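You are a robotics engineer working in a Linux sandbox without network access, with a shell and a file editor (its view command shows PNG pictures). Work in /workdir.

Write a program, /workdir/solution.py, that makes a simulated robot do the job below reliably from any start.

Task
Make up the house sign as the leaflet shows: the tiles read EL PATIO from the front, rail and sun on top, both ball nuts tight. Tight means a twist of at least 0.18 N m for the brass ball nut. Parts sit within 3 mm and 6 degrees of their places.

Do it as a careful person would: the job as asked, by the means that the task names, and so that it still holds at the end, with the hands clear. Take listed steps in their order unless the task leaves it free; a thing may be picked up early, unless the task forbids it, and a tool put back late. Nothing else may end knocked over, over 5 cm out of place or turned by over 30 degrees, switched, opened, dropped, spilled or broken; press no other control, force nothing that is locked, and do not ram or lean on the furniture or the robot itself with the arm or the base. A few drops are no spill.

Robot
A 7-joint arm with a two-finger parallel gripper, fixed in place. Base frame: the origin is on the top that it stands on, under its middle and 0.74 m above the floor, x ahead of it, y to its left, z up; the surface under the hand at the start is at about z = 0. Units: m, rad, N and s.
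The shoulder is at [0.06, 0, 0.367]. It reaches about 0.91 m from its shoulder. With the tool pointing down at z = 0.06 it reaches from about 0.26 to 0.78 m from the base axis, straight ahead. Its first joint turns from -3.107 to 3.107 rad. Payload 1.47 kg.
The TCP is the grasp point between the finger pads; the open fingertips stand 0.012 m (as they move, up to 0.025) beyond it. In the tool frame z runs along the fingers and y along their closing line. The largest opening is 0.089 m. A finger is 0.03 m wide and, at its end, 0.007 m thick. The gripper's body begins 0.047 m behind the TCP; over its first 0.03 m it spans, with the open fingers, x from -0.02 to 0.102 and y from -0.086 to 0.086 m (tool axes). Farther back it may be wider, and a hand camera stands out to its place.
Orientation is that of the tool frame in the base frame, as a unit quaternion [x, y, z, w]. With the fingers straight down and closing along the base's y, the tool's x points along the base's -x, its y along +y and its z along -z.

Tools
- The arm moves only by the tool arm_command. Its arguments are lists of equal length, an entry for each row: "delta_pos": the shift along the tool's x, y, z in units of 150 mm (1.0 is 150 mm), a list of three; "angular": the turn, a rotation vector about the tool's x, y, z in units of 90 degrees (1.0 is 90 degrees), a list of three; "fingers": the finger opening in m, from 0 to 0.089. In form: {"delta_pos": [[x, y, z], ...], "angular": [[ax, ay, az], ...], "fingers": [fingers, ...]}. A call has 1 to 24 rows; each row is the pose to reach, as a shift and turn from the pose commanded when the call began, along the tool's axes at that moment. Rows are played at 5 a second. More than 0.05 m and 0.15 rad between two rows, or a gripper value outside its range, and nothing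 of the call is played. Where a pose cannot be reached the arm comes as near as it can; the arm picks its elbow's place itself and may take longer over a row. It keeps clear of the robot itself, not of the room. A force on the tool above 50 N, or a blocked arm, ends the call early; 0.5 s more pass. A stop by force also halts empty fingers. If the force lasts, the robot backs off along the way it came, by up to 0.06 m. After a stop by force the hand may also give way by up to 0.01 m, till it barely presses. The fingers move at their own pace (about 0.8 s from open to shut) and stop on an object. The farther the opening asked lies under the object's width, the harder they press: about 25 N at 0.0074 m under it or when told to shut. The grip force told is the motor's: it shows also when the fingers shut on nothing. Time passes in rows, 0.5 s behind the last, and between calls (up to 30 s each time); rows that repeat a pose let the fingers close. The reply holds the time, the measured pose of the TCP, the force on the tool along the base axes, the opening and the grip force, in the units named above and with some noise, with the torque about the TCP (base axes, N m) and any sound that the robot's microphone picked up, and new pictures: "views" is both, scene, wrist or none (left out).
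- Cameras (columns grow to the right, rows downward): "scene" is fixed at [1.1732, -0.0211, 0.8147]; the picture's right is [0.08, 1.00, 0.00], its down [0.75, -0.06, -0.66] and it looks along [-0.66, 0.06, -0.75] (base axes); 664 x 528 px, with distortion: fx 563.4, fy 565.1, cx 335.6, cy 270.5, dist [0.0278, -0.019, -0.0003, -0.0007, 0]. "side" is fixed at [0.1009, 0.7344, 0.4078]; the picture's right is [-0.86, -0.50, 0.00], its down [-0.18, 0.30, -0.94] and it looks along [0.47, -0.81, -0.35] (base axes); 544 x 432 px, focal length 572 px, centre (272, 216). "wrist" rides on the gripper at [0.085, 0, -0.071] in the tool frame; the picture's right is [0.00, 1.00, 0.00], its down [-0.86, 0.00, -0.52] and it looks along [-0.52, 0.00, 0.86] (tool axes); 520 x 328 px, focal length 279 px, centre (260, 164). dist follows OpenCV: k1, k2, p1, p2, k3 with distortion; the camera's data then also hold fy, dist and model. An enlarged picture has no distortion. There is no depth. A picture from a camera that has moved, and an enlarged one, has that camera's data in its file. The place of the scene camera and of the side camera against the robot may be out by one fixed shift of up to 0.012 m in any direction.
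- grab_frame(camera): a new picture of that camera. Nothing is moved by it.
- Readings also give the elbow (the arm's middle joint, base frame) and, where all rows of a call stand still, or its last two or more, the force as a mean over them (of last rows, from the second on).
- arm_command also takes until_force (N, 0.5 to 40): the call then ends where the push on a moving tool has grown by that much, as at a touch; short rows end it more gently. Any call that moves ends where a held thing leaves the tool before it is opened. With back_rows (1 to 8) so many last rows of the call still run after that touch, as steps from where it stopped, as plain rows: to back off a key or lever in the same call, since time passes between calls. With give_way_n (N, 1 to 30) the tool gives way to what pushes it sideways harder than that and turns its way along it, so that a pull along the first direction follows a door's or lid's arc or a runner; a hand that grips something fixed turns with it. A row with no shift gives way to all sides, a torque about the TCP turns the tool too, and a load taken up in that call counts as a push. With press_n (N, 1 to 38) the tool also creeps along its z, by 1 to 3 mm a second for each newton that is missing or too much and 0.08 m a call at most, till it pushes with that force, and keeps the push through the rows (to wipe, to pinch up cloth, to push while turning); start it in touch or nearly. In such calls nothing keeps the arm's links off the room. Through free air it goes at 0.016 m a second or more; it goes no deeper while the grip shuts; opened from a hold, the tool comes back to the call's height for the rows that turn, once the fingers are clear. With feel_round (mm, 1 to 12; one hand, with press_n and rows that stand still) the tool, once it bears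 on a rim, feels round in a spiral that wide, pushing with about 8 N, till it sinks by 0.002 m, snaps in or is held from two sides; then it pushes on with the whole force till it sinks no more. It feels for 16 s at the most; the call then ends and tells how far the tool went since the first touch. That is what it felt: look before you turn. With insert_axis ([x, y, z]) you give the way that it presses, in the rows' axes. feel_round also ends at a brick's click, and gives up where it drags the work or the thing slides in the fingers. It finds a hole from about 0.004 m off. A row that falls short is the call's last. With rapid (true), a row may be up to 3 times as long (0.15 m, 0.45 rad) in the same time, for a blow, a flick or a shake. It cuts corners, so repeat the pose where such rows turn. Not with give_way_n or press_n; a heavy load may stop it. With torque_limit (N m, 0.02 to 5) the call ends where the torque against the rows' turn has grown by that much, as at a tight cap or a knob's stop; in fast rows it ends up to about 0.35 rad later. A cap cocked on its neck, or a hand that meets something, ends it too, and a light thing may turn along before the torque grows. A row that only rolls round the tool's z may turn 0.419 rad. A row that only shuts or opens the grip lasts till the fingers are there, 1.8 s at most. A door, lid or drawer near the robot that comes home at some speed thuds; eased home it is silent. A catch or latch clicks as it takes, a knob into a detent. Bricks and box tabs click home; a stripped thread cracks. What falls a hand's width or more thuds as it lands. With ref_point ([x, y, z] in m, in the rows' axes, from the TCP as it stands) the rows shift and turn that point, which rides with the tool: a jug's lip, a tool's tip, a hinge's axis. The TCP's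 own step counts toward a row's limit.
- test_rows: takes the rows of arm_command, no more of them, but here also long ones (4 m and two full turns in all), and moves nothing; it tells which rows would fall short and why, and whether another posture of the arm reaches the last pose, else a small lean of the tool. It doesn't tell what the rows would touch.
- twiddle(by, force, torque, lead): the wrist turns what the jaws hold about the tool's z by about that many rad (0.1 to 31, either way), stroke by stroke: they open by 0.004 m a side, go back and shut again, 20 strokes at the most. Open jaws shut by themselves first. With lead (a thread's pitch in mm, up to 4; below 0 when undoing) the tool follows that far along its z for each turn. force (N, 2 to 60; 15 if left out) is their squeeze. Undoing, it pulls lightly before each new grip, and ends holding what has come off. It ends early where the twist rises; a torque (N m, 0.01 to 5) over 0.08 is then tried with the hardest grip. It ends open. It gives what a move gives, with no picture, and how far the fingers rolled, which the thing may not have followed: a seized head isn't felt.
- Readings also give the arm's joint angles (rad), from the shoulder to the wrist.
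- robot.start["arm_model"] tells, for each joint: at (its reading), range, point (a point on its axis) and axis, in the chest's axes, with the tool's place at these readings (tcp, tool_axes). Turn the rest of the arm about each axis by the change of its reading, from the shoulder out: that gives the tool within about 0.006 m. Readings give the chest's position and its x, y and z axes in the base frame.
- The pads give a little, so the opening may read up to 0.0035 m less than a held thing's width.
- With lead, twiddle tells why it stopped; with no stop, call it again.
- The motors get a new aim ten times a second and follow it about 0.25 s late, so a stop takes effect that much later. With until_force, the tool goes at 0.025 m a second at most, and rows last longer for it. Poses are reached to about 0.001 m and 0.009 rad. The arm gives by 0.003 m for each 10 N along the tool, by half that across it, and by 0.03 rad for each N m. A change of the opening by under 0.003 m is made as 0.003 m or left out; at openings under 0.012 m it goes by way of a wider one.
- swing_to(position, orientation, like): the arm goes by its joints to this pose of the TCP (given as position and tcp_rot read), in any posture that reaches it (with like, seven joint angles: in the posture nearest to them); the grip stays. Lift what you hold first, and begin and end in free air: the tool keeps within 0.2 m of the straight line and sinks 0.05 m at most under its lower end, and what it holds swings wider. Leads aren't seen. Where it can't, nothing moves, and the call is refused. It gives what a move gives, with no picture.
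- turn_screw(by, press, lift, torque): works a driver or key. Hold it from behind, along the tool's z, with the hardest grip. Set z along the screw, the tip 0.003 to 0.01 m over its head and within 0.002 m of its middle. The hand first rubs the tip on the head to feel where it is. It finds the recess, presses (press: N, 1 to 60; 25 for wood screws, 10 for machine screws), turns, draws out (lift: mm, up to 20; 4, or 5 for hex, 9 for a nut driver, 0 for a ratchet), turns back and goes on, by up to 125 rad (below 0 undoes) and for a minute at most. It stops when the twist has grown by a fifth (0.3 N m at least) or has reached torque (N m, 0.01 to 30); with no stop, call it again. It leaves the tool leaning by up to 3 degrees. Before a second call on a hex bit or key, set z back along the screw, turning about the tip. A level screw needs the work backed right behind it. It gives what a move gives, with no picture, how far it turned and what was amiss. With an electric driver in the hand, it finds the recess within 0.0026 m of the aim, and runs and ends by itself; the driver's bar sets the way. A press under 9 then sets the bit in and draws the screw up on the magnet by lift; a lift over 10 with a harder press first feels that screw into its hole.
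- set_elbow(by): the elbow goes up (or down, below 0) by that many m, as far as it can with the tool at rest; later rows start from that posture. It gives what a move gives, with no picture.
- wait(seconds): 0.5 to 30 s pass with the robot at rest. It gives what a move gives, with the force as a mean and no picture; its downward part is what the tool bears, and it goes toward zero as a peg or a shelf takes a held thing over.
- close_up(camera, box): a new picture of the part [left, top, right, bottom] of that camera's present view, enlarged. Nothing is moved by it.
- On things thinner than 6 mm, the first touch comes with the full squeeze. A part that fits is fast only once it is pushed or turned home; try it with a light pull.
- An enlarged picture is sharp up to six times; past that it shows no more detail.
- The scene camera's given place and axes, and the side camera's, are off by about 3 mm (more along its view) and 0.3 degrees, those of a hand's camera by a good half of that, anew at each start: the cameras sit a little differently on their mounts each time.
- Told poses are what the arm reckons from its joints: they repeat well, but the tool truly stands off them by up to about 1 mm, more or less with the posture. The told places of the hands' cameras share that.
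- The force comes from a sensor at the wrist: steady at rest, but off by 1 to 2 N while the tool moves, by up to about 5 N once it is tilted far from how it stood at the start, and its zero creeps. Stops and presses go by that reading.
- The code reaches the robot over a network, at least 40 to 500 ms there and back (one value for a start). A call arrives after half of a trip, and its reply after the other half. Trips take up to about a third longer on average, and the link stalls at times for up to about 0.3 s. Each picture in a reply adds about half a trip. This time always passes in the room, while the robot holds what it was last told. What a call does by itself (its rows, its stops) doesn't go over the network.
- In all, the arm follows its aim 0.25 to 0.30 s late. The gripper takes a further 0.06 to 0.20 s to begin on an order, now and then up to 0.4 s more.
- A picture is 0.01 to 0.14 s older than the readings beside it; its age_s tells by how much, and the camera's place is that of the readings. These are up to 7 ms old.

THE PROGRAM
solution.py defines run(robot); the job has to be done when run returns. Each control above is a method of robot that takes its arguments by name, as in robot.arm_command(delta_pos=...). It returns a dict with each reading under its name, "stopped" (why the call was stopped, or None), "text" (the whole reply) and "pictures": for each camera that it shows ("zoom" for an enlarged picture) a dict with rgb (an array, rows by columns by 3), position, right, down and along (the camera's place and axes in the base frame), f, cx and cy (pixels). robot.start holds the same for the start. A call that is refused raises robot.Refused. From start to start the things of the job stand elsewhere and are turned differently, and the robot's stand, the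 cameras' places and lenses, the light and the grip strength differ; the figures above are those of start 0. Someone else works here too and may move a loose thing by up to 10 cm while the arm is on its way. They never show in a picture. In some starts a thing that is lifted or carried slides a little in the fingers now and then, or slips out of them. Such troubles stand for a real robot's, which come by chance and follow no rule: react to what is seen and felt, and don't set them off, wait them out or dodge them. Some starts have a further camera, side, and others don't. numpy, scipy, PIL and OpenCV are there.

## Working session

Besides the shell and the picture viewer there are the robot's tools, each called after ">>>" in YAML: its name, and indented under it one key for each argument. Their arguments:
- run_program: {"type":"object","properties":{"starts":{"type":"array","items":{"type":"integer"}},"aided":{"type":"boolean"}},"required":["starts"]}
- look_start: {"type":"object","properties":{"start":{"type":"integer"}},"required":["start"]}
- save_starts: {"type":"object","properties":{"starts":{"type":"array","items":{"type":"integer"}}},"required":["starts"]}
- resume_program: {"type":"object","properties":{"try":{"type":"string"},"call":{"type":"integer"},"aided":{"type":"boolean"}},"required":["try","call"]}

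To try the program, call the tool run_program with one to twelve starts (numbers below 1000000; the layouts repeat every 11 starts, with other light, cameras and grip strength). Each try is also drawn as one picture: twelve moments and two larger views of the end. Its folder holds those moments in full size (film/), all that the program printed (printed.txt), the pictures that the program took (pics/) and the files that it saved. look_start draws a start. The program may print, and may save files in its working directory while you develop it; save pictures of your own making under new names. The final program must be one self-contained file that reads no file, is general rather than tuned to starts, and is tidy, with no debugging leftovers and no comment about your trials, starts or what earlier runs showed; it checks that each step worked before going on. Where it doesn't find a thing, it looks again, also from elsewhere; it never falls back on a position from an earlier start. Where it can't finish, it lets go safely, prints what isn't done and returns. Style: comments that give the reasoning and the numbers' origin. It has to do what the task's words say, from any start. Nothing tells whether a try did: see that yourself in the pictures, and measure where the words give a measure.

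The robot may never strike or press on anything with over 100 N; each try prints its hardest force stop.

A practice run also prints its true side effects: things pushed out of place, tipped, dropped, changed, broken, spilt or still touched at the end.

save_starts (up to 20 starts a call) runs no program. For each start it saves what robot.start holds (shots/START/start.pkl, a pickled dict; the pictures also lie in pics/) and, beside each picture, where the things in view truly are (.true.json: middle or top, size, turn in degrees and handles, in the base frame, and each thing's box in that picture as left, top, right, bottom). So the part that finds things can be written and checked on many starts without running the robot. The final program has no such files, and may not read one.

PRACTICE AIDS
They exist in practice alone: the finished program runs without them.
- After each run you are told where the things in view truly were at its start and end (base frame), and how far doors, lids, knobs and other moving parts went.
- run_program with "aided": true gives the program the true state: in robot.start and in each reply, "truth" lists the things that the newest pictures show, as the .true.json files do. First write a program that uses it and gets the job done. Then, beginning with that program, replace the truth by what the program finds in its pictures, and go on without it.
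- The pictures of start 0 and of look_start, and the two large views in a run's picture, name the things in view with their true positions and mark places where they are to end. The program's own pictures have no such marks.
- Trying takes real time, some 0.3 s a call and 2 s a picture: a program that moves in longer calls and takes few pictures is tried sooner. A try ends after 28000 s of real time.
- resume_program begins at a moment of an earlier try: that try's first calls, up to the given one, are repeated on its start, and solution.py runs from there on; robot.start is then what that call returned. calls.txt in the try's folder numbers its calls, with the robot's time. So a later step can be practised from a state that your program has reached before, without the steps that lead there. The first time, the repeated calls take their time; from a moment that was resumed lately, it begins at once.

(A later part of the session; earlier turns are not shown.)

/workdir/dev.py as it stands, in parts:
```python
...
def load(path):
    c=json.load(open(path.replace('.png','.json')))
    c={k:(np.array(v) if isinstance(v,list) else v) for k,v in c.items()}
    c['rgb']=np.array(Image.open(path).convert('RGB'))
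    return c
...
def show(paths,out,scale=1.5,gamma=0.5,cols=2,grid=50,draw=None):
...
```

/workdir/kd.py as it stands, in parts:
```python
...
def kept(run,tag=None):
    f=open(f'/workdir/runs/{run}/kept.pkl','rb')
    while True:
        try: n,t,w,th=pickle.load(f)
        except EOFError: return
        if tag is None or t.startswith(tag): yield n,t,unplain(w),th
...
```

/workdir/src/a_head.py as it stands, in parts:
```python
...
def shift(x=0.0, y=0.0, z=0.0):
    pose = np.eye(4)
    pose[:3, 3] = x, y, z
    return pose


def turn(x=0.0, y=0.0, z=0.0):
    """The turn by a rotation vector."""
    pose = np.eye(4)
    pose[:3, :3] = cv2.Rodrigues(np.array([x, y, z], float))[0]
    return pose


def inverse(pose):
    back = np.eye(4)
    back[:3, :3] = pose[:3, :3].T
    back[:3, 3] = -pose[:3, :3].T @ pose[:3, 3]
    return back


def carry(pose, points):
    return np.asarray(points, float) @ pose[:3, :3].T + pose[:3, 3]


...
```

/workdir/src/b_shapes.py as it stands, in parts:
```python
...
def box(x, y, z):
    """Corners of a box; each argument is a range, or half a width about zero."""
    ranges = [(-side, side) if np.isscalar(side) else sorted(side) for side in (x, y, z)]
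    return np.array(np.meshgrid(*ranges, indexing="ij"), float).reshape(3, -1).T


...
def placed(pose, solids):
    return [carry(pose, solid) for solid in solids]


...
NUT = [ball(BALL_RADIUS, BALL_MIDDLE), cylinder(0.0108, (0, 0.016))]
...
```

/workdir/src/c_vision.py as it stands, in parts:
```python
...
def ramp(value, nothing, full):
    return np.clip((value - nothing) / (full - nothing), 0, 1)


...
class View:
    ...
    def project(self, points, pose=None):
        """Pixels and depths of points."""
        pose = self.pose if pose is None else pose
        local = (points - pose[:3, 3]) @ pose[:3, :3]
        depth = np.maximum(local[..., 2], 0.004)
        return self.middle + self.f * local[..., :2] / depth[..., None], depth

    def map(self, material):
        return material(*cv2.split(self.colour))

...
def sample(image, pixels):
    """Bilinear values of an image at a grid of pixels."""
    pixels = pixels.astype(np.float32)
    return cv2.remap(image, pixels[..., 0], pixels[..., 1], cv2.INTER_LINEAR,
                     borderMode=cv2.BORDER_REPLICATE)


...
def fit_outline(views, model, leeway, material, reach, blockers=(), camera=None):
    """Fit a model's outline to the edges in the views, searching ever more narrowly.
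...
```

View /workdir/pics/m1.png

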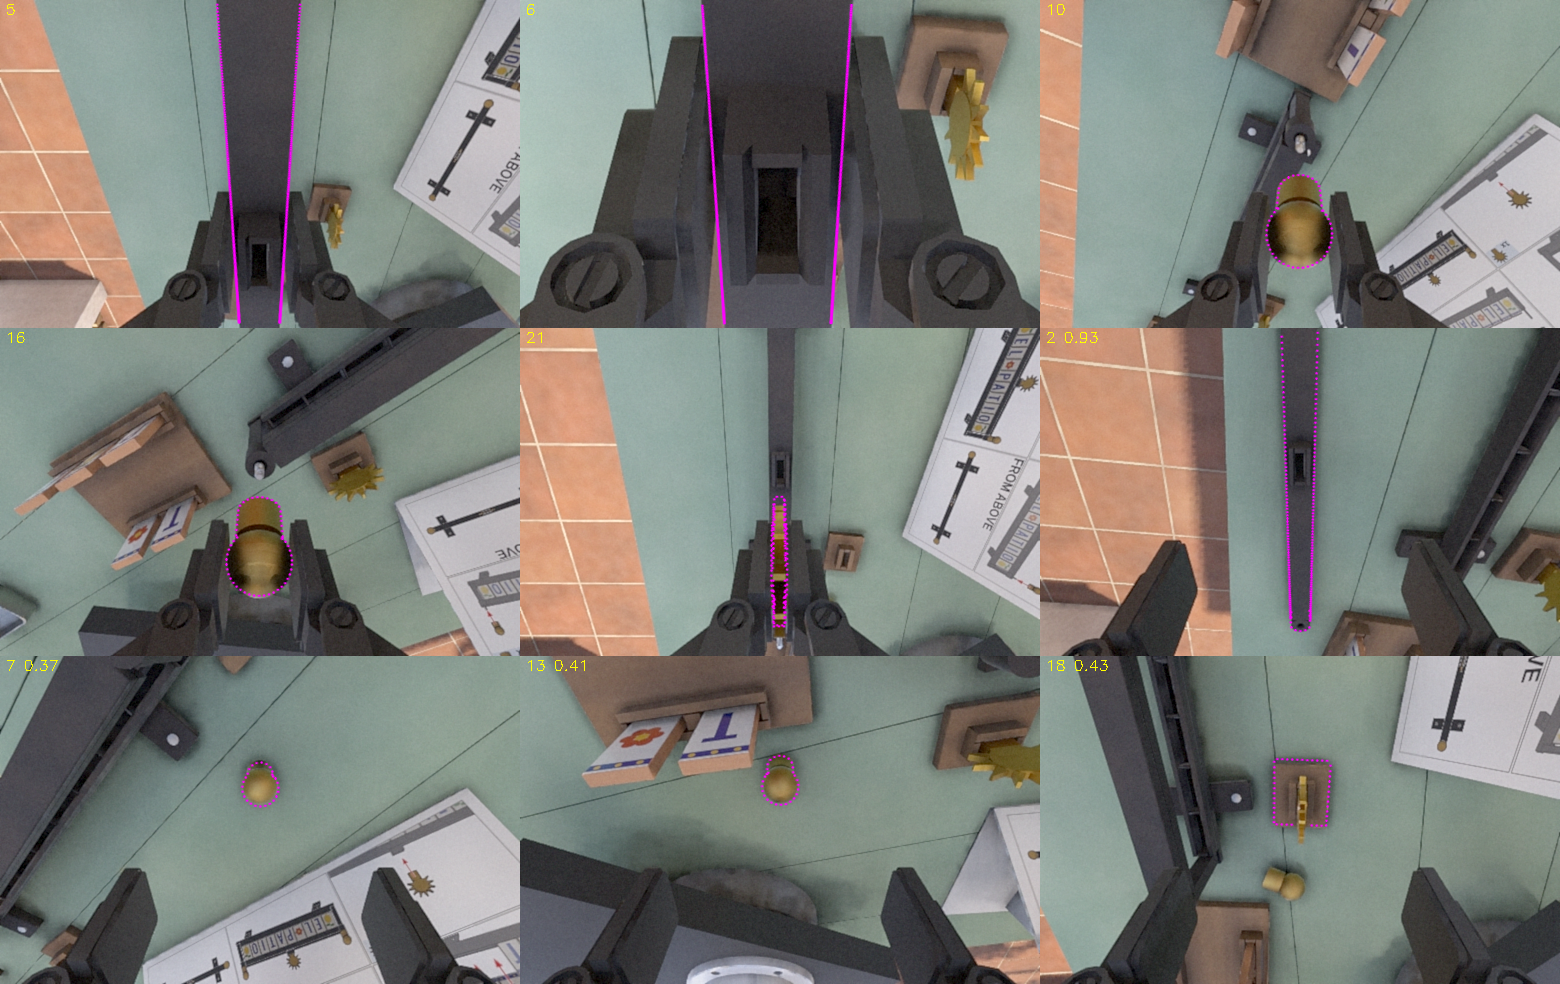

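```bash
cd /workdir && cat > t_hand.py <<'EOF'
from kd import *
def fit_in_hand(v,pl,shape,mat,reach,lee=(0.004,0.004,0.1)):
    piv=shift(z=0.012)
    mv=lambda x: piv@shift(x[0],0,x[1])@turn(y=x[2])@inverse(piv)@pl
    x,ag=fit_outline([v],lambda x,_:placed(v.tool@mv(x),shape),lee,mat,reach)
    return x,ag,mv(x)
if __name__=='__main__':
  from t_cal import *
  cor={'008_start0':shift(.0,.0003,0)@turn(0.0003,-0.0015,0.0023),'009_start0':shift(.0,.0003,0)@turn(0.0003,-0.0015,0.0023),'009_start9':shift(.0003,-.0006,-.0014)@turn(.0003,.0008,.0011)}
  it=[]
  for n,t,(v,pl),th in kept('008_start0','held'):
    v.hidden=[]; v.pose=v.told@cor['008_start0']
    s=np.sign(pl[0,0]); face=[box((s*.0175,s*.0175),.004,(0,.075))]
    P=carry(v.tool@pl,[[s*.0175,0,z] for z in (0.005,.02,.04,.06,.07)]); c=sample(v.colour,v.project(P)[0][None])[0]
    x,ag,p=fit_in_hand(v,pl,face,clay,0.004)
    print(n,c[[0,2,4]].round(2).tolist(),(x*1000).round(1),round(ag,2),((inverse(pl)@p)[:3,3]*1000).round(1))
    it.append((v,placed(v.tool@p,face),[]))
  def yel(r,g,b): return ramp(b/g,0.92,0.68)
  for run in ('009_start0','009_start9'):
    for n,t,(v,pl),th in list(kept(run,'held'))[2:4]:
        v.pose=v.told@cor[run]
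        for mat in (brass,yel,sombre):
            x,ag,p=fit_in_hand(v,pl,NUT,mat,0.004); print(run,n,mat.__name__,(x*1000).round(1),round(ag,2))
        it.append((v,placed(v.tool@p,NUT),[]))
  ims=[(255*np.dstack([i[0].map(clay)]*3)).astype(np.uint8)[60:,160:360] for i in it[:6]]+[(255*np.dstack([i[0].map(m)]*3)).astype(np.uint8)[60:,160:360] for m in (yel,sombre) for i in it[-3:]]
  show(ims,'pics/m1.png',1.2,1,6,0)
EOF
python3 t_hand.py; python3 -c "
import pickle
for st in range(11):
    p=pickle.load(open(f'/workdir/shots/{st}/start.pkl','rb'))['pictures']['scene']; print(p['position'],p['along'],p['f'],p['rgb'].shape)"
```

```text
16 [[1.2599999904632568, 0.7200000286102295, 0.5799999833106995], [1.2699999809265137, 0.7200000286102295, 0.5799999833106995], [1.2599999904632568, 0.7300000190734863, 0.5899999737739563]] [ -1.1   1.6 -10.2] 0.57 [-2.  -0.  -1.4]
20 [[1.2699999809265137, 0.6700000166893005, 0.5], [1.2000000476837158, 0.6399999856948853, 0.4699999988079071], [1.1799999475479126, 0.6200000047683716, 0.46000000834465027]] [-5.2  6.2 21.5] 1.0 [ 4.4 -0.  -5.7]
24 [[1.2899999618530273, 0.7300000190734863, 0.5899999737739563], [1.2899999618530273, 0.7300000190734863, 0.5799999833106995], [0.9200000166893005, 0.5, 0.4000000059604645]] [ -2.7   8.  -20.7] 0.85 [-7.2  0.  -6. ]
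28 [[1.3899999856948853, 0.7900000214576721, 0.6299999952316284], [1.3799999952316284, 0.7699999809265137, 0.6100000143051147], [1.3600000143051147, 0.75, 0.6100000143051147]] [-4.   4.6 23. ] 1.0 [-2.9  0.  -4.2]
32 [[1.3600000143051147, 0.7699999809265137, 0.6200000047683716], [1.399999976158142, 0.7799999713897705, 0.6200000047683716], [1.4500000476837158, 0.8100000023841858, 0.6399999856948853]] [-0.4  2.5 15.5] 0.64 [ 0.4 -0.  -2.4]
36 [[1.3700000047683716, 0.7699999809265137, 0.6100000143051147], [1.350000023841858, 0.7599999904632568, 0.6000000238418579], [1.3700000047683716, 0.75, 0.5799999833106995]] [-3.7  5.8 34.6] 0.98 [-2.9 -0.  -4.7]
40 [[1.2000000476837158, 0.6600000262260437, 0.5], [1.3200000524520874, 0.7099999785423279, 0.5299999713897705], [1.2200000286102295, 0.6399999856948853, 0.47999998927116394]] [-5.1  4.7 12.4] 0.94 [ 4.7 -0.  -4.2]
44 [[1.1699999570846558, 0.6499999761581421, 0.5199999809265137], [1.2699999809265137, 0.6800000071525574, 0.5199999809265137], [1.2699999809265137, 0.6800000071525574, 0.5199999809265137]] [-4.6  4.4  4.9] 1.0 [ 4.3  0.  -4.4]
48 [[1.2899999618530273, 0.699999988079071, 0.5400000214576721], [1.309999942779541, 0.7099999785423279, 0.5400000214576721], [1.3200000524520874, 0.7099999785423279, 0.5400000214576721]] [-3.5  3.7  5. ] 1.0 [ 3.2  0.  -3.7]
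52 [[0.8600000143051147, 0.47999998927116394, 0.4000000059604645], [1.2999999523162842, 0.7099999785423279, 0.550000011920929], [1.2699999809265137, 0.6899999976158142, 0.5299999713897705]] [-4.   2.6 -0.9] 0.84 [ 4.1 -0.  -2.6]
009_start0 10 brass [-6.1  8.9 46.6] 0.95
009_start0 10 yel [-4.5  7.1 47.4] 1.0
009_start0 10 sombre [-1.3  3.5 12.2] 0.81
009_start0 16 brass [-7.1  6.7 34.3] 1.0
009_start0 16 yel [-4.6  4.4  3.6] 1.0
009_start0 16 sombre [ -0.8   0.9 -71.2] 0.71
009_start9 10 brass [-5.9  7.5 46.3] 0.95
009_start9 10 yel [-4.4  5.9 44.9] 1.0
009_start9 10 sombre [-1.   2.2 -0.4] 0.67
009_start9 16 brass [-3.7  5.8  6.8] 1.0
009_start9 16 yel [-2.7  4.5 10.8] 1.0
009_start9 16 sombre [  0.7   1.4 -39.7] 0.81
[ 1.1732 -0.0211  0.8147] [-0.6592  0.055  -0.75  ] 563.4 (528, 664, 3)
[ 1.1051 -0.1391  0.8025] [-0.6542  0.1874 -0.7328] 547.8 (528, 664, 3)
[0.394  0.5751 0.8745] [ 0.1414 -0.5973 -0.7894] 523.6 (528, 664, 3)
[0.5383 1.0591 0.842 ] [-0.0248 -0.8268 -0.562 ] 713.6 (528, 664, 3)
[ 1.1415 -0.4583  0.6905] [-0.6505  0.418  -0.6341] 534.4 (528, 664, 3)
[ 1.0685 -0.1567  0.8532] [-0.5784  0.1133 -0.8078] 540.0 (528, 664, 3)
[ 1.2406 -0.262   0.6971] [-0.7656  0.2083 -0.6087] 604.7 (528, 664, 3)
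[ 1.3178 -0.551   0.9915] [-0.6307  0.3915 -0.67  ] 713.6 (528, 664, 3)
[ 1.1513 -0.3426  0.7844] [-0.6976  0.2463 -0.6728] 602.4 (528, 664, 3)
[ 1.0842 -0.1095  0.8866] [-0.5782  0.0775 -0.8122] 526.1 (528, 664, 3)
[ 1.2532 -0.0133  0.6822] [-0.791  -0.0126 -0.6117] 544.0 (528, 664, 3)
```

View /workdir/pics/m1.png

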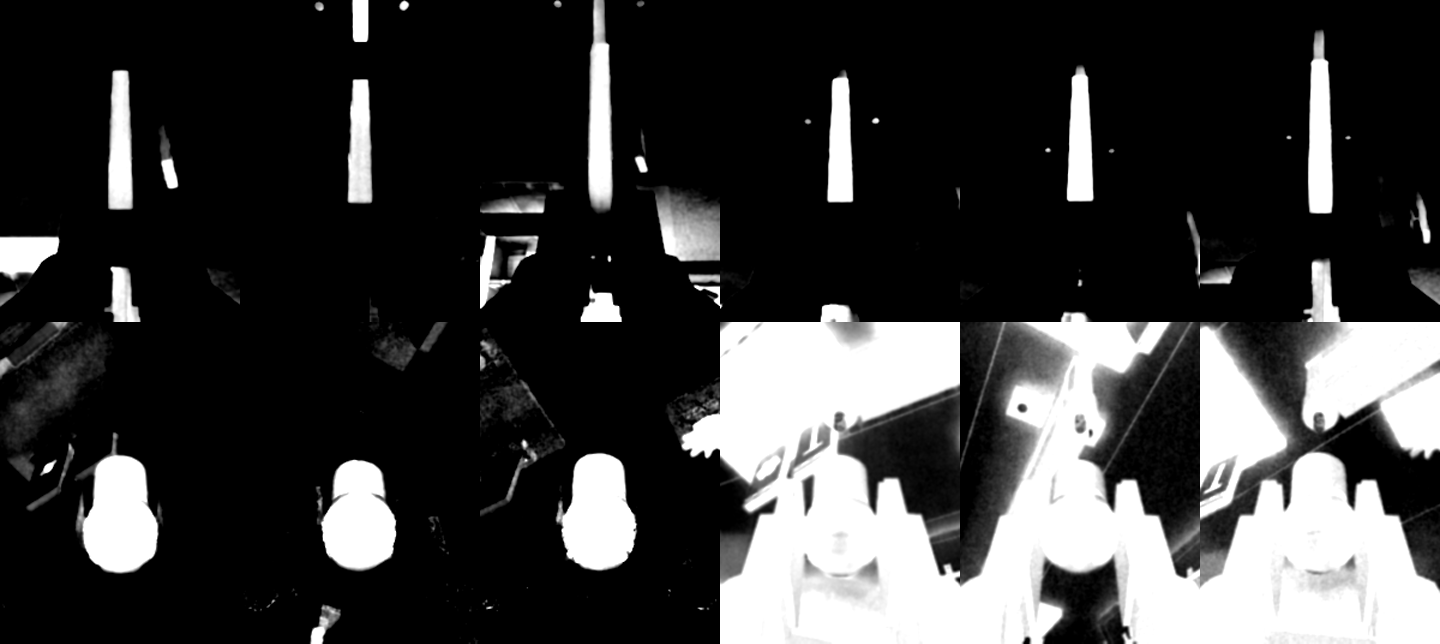

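```bash
cd /workdir && cat > t_hand2.py <<'EOF'
from t_hand import *
cor={'008_start0':shift(.0,.0003,0)@turn(0.0003,-0.0015,0.0023),'009_start0':shift(.0,.0003,0)@turn(0.0003,-0.0015,0.0023),'009_start9':shift(.0003,-.0006,-.0014)@turn(.0003,.0008,.0011)}
for n,t,(v,pl),th in kept('008_start0','held'):
    v.hidden=[]; v.pose=v.told@cor['008_start0']
    s=np.sign(pl[0,0]); face=[box((s*.0175,s*.0175),.004,(0,.075))]
    o=[]
    for mat in (lambda r,g,b:(2*r-g)/1.3, lambda r,g,b:(r-g)*2.5,lambda r,g,b:(1.3*r-g)*1.7):
        x,ag,p=fit_in_hand(v,pl,face,mat,0.004); o.append(f'{(x*1000).round(1)} {ag:.2f}'.ljust(28))
    print(n,*o)
for run in ('009_start0','009_start9'):
    for n,t,(v,pl),th in list(kept(run,'held'))[2:4]:
        v.pose=v.told@cor[run]; o=[]
        for mat in (lambda r,g,b:(r-b)*2,lambda r,g,b:(g-b)*3.5,lambda r,g,b:(1-b/g)*2.5,lambda r,g,b:(1-b/r)*2):
            x,ag,p=fit_in_hand(v,pl,NUT,mat,0.004); o.append(f'{(x*1000).round(1)} {ag:.2f}'.ljust(28))
        print(run,n,*o)
v=list(kept('009_start9','held'))[2][2][0]; w=list(kept('008_start0','held'))[7][2][0]
show([v.rgb[160:290,200:320],w.rgb[110:300,200:320]],'pics/m1.png',4,0.7,2,0)
EOF
python3 t_hand2.py
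```

```text
16 [-1.3  1.8  7. ] 0.80        [-1.4  2.   8.4] 1.00        [-1.4  1.9  8. ] 0.91       
20 [-0.2 -0.2 -5.6] 1.00        [-0.8  0.5 -0.3] 1.00        [-0.6  0.3 -2.3] 1.00       
24 [-1.6  2.5 -0.5] 0.93        [-2.1  3.3  8.8] 0.94        [-1.9  3.1  5.3] 0.97       
28 [-0.2 -0.5 -8.5] 0.98        [  0.   -0.9 -10.4] 1.00     [-0.1 -0.7 -9.3] 1.00       
32 [-2.1  4.3 26.2] 0.76        [-2.   4.2 23.8] 0.65        [-2.5  4.8 28.9] 0.76       
36 [  0.6  -0.1 -13.5] 0.98     [ 0.5  0.1 -9.6] 0.98        [  0.5  -0.  -12.7] 1.00    
40 [-1.1 -0.5 -7.5] 0.98        [-1.3 -0.2 -5.2] 1.00        [-1.2 -0.4 -6.4] 0.98       
44 [ -0.4  -0.9 -12.7] 1.00     [ -0.4  -0.9 -11.9] 1.00     [ -0.4  -1.  -12.6] 1.00    
48 [-0.2 -0.4 -6.5] 1.00        [-0.2 -0.4 -4.4] 1.00        [-0.2 -0.4 -5.5] 1.00       
52 [-2.6  0.7  0.2] 0.89        [-2.5  0.6  0.1] 0.93        [-2.5  0.6 -0.4] 0.95       
009_start0 10 [-4.4  6.3 68.7] 0.89        [-4.1  6.7 40.9] 0.92        [-5.7  8.  65. ] 1.00        [-4.2  6.2 66.1] 1.00       
009_start0 16 [-4.6  3.8 -4.3] 0.69        [ -4.4   4.2 -29.6] 0.69     [-7.8  6.8 56.8] 0.95        [-6.   5.  31.3] 0.92       
009_start9 10 [ -0.6   2.3 -18.6] 0.77     [  1.9   1.1 -84.9] 0.83     [-5.9  7.1 66.9] 0.81        [-4.6  5.4 72.4] 0.97       
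009_start9 16 [-2.1  3.4 12.7] 0.82        [-4.2  5.5 52. ] 0.82        [-4.3  5.6 44. ] 0.97        [-2.8  4.1 31.7] 1.00       
```

View /workdir/pics/m1.png

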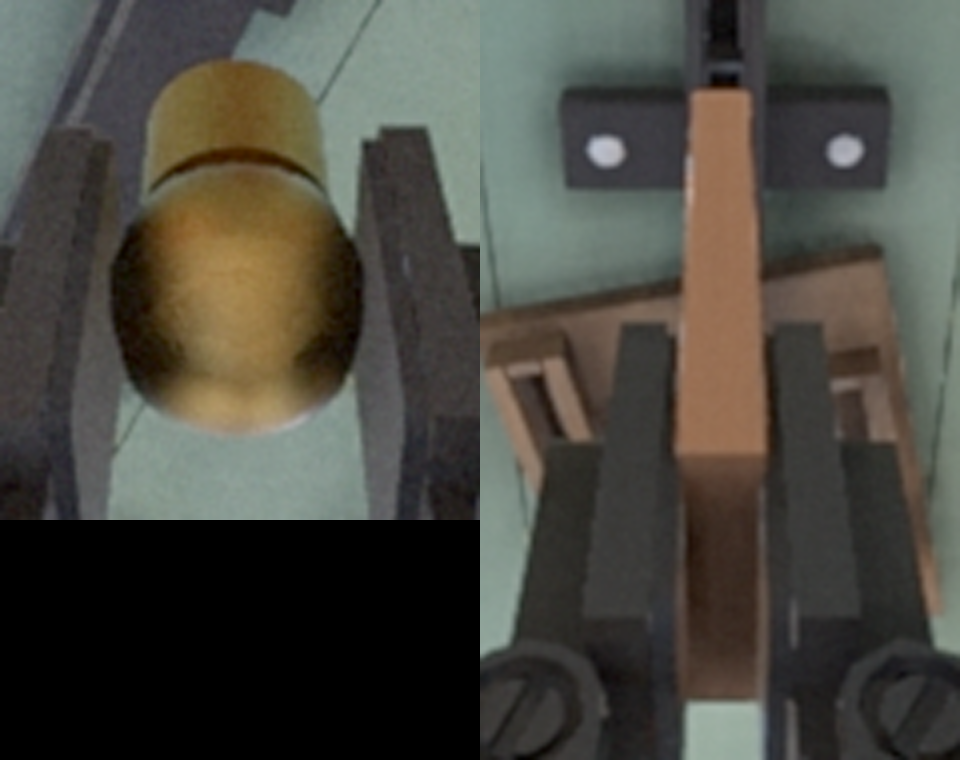

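```bash
cd /workdir && ls && wc -l src/* && cat src/a_head.py src/b_shapes.py
```

```text
build.py
cstat.py
dev.py
kd.py
kin.py
lg.sh
m_all.py
m_frame.py
m_orth.py
mont.py
pics
runs
shots
solution.py
src
start0
t_cal.py
t_hand.py
t_hand2.py
t_screw.py
t_search.py
x_rest.py
xlib.py
   88 src/a_head.py
  167 src/b_shapes.py
   21 src/b_shapes0.py
   89 src/c_search.py
  207 src/c_vision.py
  137 src/d_arm.py
   37 src/e_reading.py
  220 src/f_bench.py
  134 src/g_job.py
   54 src/z_dev.py
 1154 total
"""Make up the house sign: ten tiles, the top rail, two ball nuts and the sun.

The hand camera finds every part by fitting the outline of a simple solid model to
its pictures. Each part is looked at again just before it is gripped, measured once
more in the fingers, and set down by touch. Lengths are in m, angles in rad.
"""
from collections import namedtuple
from functools import lru_cache
from itertools import product

import cv2
import numpy as np
from scipy.optimize import linear_sum_assignment
from scipy.spatial.transform import Rotation

UP = np.array([0.0, 0.0, 1.0])
DEG = np.pi / 180


class Trouble(Exception):
    """A step did not work; the text says which."""


# --------------------------------------------------------------------------------------
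# Poses, as 4 x 4 matrices
# --------------------------------------------------------------------------------------

def shift(x=0.0, y=0.0, z=0.0):
    pose = np.eye(4)
    pose[:3, 3] = x, y, z
    return pose


def turn(x=0.0, y=0.0, z=0.0):
    """The turn by a rotation vector."""
    pose = np.eye(4)
    pose[:3, :3] = cv2.Rodrigues(np.array([x, y, z], float))[0]
    return pose


def inverse(pose):
    back = np.eye(4)
    back[:3, :3] = pose[:3, :3].T
    back[:3, 3] = -pose[:3, :3].T @ pose[:3, 3]
    return back


def carry(pose, points):
    return np.asarray(points, float) @ pose[:3, :3].T + pose[:3, 3]


def rotation_vector(pose):
    return Rotation.from_matrix(pose[:3, :3]).as_rotvec()


def heading(pose):
    return np.arctan2(pose[1, 0], pose[0, 0])


def wrapped(angle):
    return (angle + np.pi) % (2 * np.pi) - np.pi


def on_table(x, y, yaw=0.0):
    return shift(x, y) @ turn(z=yaw)


def raised(pose, height):
    return shift(z=height) @ pose


def pointing_down(yaw, lean=0.0):
    """The tool with its x (the camera's side) toward yaw; a lean swings the fingers that way."""
    return turn(z=yaw) @ turn(x=np.pi) @ turn(y=lean)


def between(first, last, share):
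    pose = first @ turn(*share * rotation_vector(inverse(first) @ last))
    pose[:3, 3] = first[:3, 3] + share * (last[:3, 3] - first[:3, 3])
    return pose


def gap(first, last):
    """Distance and angle between two poses."""
    step = inverse(first) @ last
    return np.linalg.norm(step[:3, 3]), np.linalg.norm(rotation_vector(step))


# --------------------------------------------------------------------------------------
# Shapes. A solid is the convex hull of its vertices; a shape is a list of solids about the
# middle of the thing's underside, x along the lettering and y toward the back.
# The sizes were measured on enlarged pictures of the parts.
# --------------------------------------------------------------------------------------

def box(x, y, z):
    """Corners of a box; each argument is a range, or half a width about zero."""
    ranges = [(-side, side) if np.isscalar(side) else sorted(side) for side in (x, y, z)]
    return np.array(np.meshgrid(*ranges, indexing="ij"), float).reshape(3, -1).T


def about(middle, half):
    return middle - half, middle + half


def cylinder(radius, z, x=0.0):
    angles = np.arange(32) * np.pi / 16
    return np.array([[x + radius * np.cos(a), radius * np.sin(a), height]
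                     for height in z for a in angles])


def ball(radius, z):
    heights = np.linspace(-1, 1, 500)
    angles = np.arange(500) * 2.39996          # the golden angle spreads the points evenly
    rings = np.sqrt(1 - heights ** 2)
    return radius * np.column_stack([rings * np.cos(angles), rings * np.sin(angles), heights]) + z * UP


def placed(pose, solids):
    return [carry(pose, solid) for solid in solids]


TILE_WIDTH, TILE_THICKNESS, TILE_HEIGHT = 0.035, 0.008, 0.075
TILE = [box(TILE_WIDTH / 2, TILE_THICKNESS / 2, (0, TILE_HEIGHT))]

POSTS = (-0.204, 0.204)
POST_TOP, STUD_TOP = 0.089, 0.122
POCKET_DEPTH = 0.014       # of the frame's pockets, the stands' slots and the sun's socket alike
POCKETS = [shift((place - 4.5) * 0.0382, 0, 0.022) for place in range(10)]
FRAME = [box(0.2118, 0.0096, (0.012, 0.022)), box(0.195, 0.0096, (0.022, 0.036))]
FRAME += [box(about(x, 0.0137), 0.0447, (0, 0.012)) for x in (-0.150, 0.150)]
FRAME += [box(about(x, 0.0068), 0.0068, (0.022, POST_TOP)) for x in POSTS]
FRAME += [cylinder(0.0028, (POST_TOP, 0.105), x) for x in POSTS]
THREADS = [cylinder(0.003, (0.105, STUD_TOP), x) for x in POSTS]

SLOTS = [shift(x, -0.045, 0.012) for x in (-0.05, 0, 0.05)]
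SLOTS += [shift(x, 0.045, 0.012) for x in (-0.025, 0.025)]
TILE_STAND = [box(0.078, 0.063, (0, 0.012)), box(0.074, about(-0.045, 0.0096), (0.012, 0.026)),
              box(0.049, about(0.045, 0.0096), (0.012, 0.026))]

RAIL_WIDTH, RAIL_HEIGHT = 0.022, 0.018
SOCKET = shift(z=RAIL_HEIGHT)
RAIL = [box(0.194, RAIL_WIDTH / 2, (0, RAIL_HEIGHT)), box(0.0145, 0.0076, (RAIL_HEIGHT, 0.032))]
RAIL += [cylinder(RAIL_WIDTH / 2, (0, RAIL_HEIGHT), x) for x in POSTS]

BALL_RADIUS, BALL_MIDDLE = 0.014, 0.029
NUT = [ball(BALL_RADIUS, BALL_MIDDLE), cylinder(0.0108, (0, 0.016))]

SUN_THICKNESS, SUN_MIDDLE = 0.006, 0.036
SUN_SLOT = shift(z=0.012)
SUN_STAND = [box(0.030, 0.025, (0, 0.012)), box(0.0166, 0.0096, (0.012, 0.026))]
SUN_RAY = np.vstack([box(0.0035, 0.0022, (0.014, 0.014)), box(0.001, 0.0022, (0.027, 0.027))])
SUN = [box(0.010, SUN_THICKNESS / 2, (0, 0.024)),
       carry(shift(z=SUN_MIDDLE) @ turn(x=np.pi / 2), cylinder(0.015, about(0, SUN_THICKNESS / 2)))]
SUN += [carry(shift(z=SUN_MIDDLE) @ turn(y=step * 30 * DEG), SUN_RAY) for step in range(-4, 5)]

# The leaflet is a board that leans back on a prop; for clearance it is taken as stairs.
LEAFLET_FOOT, LEAFLET_TOP, LEAFLET_HEIGHT = -0.0965, 0.038, 0.265
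LEAFLET_BOARD = [np.vstack([box(0.21, about(LEAFLET_FOOT, 0.001), (0, 0)),
                            box(0.21, about(LEAFLET_TOP, 0.001), (LEAFLET_HEIGHT, LEAFLET_HEIGHT))])]
LEAFLET = [box(0.215, (LEAFLET_FOOT + (LEAFLET_TOP - LEAFLET_FOOT) * step / 12, 0.1),
               (0, LEAFLET_HEIGHT * (step + 1) / 12)) for step in range(12)]

# The robot's own plinth, its foot, its column and the mast beside it, in the base frame.
PLINTH = [box((-0.16, 0.148), (-0.13, 0.21), (0.068, 0.10)), box(0.11, 0.11, (0, 0.07)),
          box(about(0.06, 0.062), 0.062, (0.10, 0.42)), box((-0.10, 0.02), (0.10, 0.20), (0.10, 0.9))]

FULLY_OPEN = 0.089


def finger_tip(opening):
    """How far the tips stand beyond the TCP: they swing on 55 mm links, from 12 to 25 mm."""
    return np.sqrt(0.055 ** 2 - (opening / 2 - 0.009) ** 2) - 0.030


def finger_shape(opening):
    """Pads, their backings, knuckles and links, in the tool frame."""
    half, tip = opening / 2, finger_tip(opening)
    parts = [box(0.015, (half, half + 0.0068), (tip - 0.040, tip)),
             box(0.0078, (half + 0.0068, half + 0.0132), (tip - 0.040, tip - 0.007)),
             box(0.014, (half + 0.003, half + 0.022), (tip - 0.055, tip - 0.036)),
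             box(0.014, (0.008, min(half + 0.05, 0.086)), (-0.075, tip - 0.054))]
    return parts + [part * [1, -1, 1] for part in parts]


# The gripper's body in three widths, the box on its back, the camera and its bracket.
HAND = [box(0.026, 0.053, (-0.085, -0.047)), box(0.034, 0.053, (-0.125, -0.085)),
        box(0.041, 0.058, (-0.19, -0.125)), box((-0.06, -0.03), 0.018, (-0.125, -0.075)),
        box((0.068, 0.108), 0.017, (-0.10, -0.056)), box((0.035, 0.08), 0.008, (-0.13, -0.085))]

AMPLE = 0.03       # wider gaps than this are not told apart


def spheres(shape, largest=0.012):
    """Rows of x, y, z and radius: spheres that fill the boxes round the solids, and their corners."""
    rows = []
    for solid in shape:
        low, high = solid.min(axis=0), solid.max(axis=0)
        rows.append(np.column_stack([box(*zip(low, high)), np.zeros(8)]))
        radius = min(largest, (high - low).min() / 2)
        counts = np.ceil((high - low - 2 * radius) / (1.3 * radius) - 1e-6).astype(int) + 1
        lines = map(np.linspace, low + radius, high - radius, counts)
        rows.append(np.array(np.meshgrid(*lines, radius)).reshape(4, -1).T)
    return np.vstack(rows)


@lru_cache(maxsize=None)
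def finger_spheres(opening):
    return spheres(finger_shape(opening))


class Thing:
    """Something on the table. One that sits in a holder, or in the hand, follows that holder."""

    def __init__(self, name, shape, place, holder=None):
        self.name, self.shape, self.spheres = name, shape, spheres(shape)
        self.seat(holder, place)
        low, high = (np.array([end(solid, axis=0) for solid in shape]) for end in (np.min, np.max))
        self.middles, self.halves = (low + high) / 2, (high - low) / 2
        self.bounds = low.min(axis=0), high.max(axis=0)

    def seat(self, holder, place):
        self.holder, self.place = holder, place

    @property
    def pose(self):
        return self.holder.pose @ self.place if self.holder else self.place

    @property
    def position(self):
        return self.pose[:3, 3]

    @property
    def solids(self):
        return placed(self.pose, self.shape)

    def clearance(self, balls):
        """The least gap between spheres and the boxes round the solids, up to AMPLE."""
        local, reach = carry(inverse(self.pose), balls[:, :3]), balls[:, 3:] + AMPLE
        near = np.all((local > self.bounds[0] - reach) & (local < self.bounds[1] + reach), axis=1)
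        beyond = np.abs(local[near, None] - self.middles) - self.halves
        gaps = np.linalg.norm(np.maximum(beyond, 0), axis=2) + np.minimum(beyond.max(axis=2), 0)
        return np.min(gaps - balls[near, 3:], initial=AMPLE)


def solids_of(things):
    return [solid for thing in things for solid in thing.solids]


def clearance(balls, things):
    """The least gap between spheres and the things or the table."""
    return min([np.min(balls[:, 2] - balls[:, 3])] + [thing.clearance(balls) for thing in things])


def moved_spheres(pose, balls):
    return np.column_stack([carry(pose, balls[:, :3]), balls[:, 3]])
```

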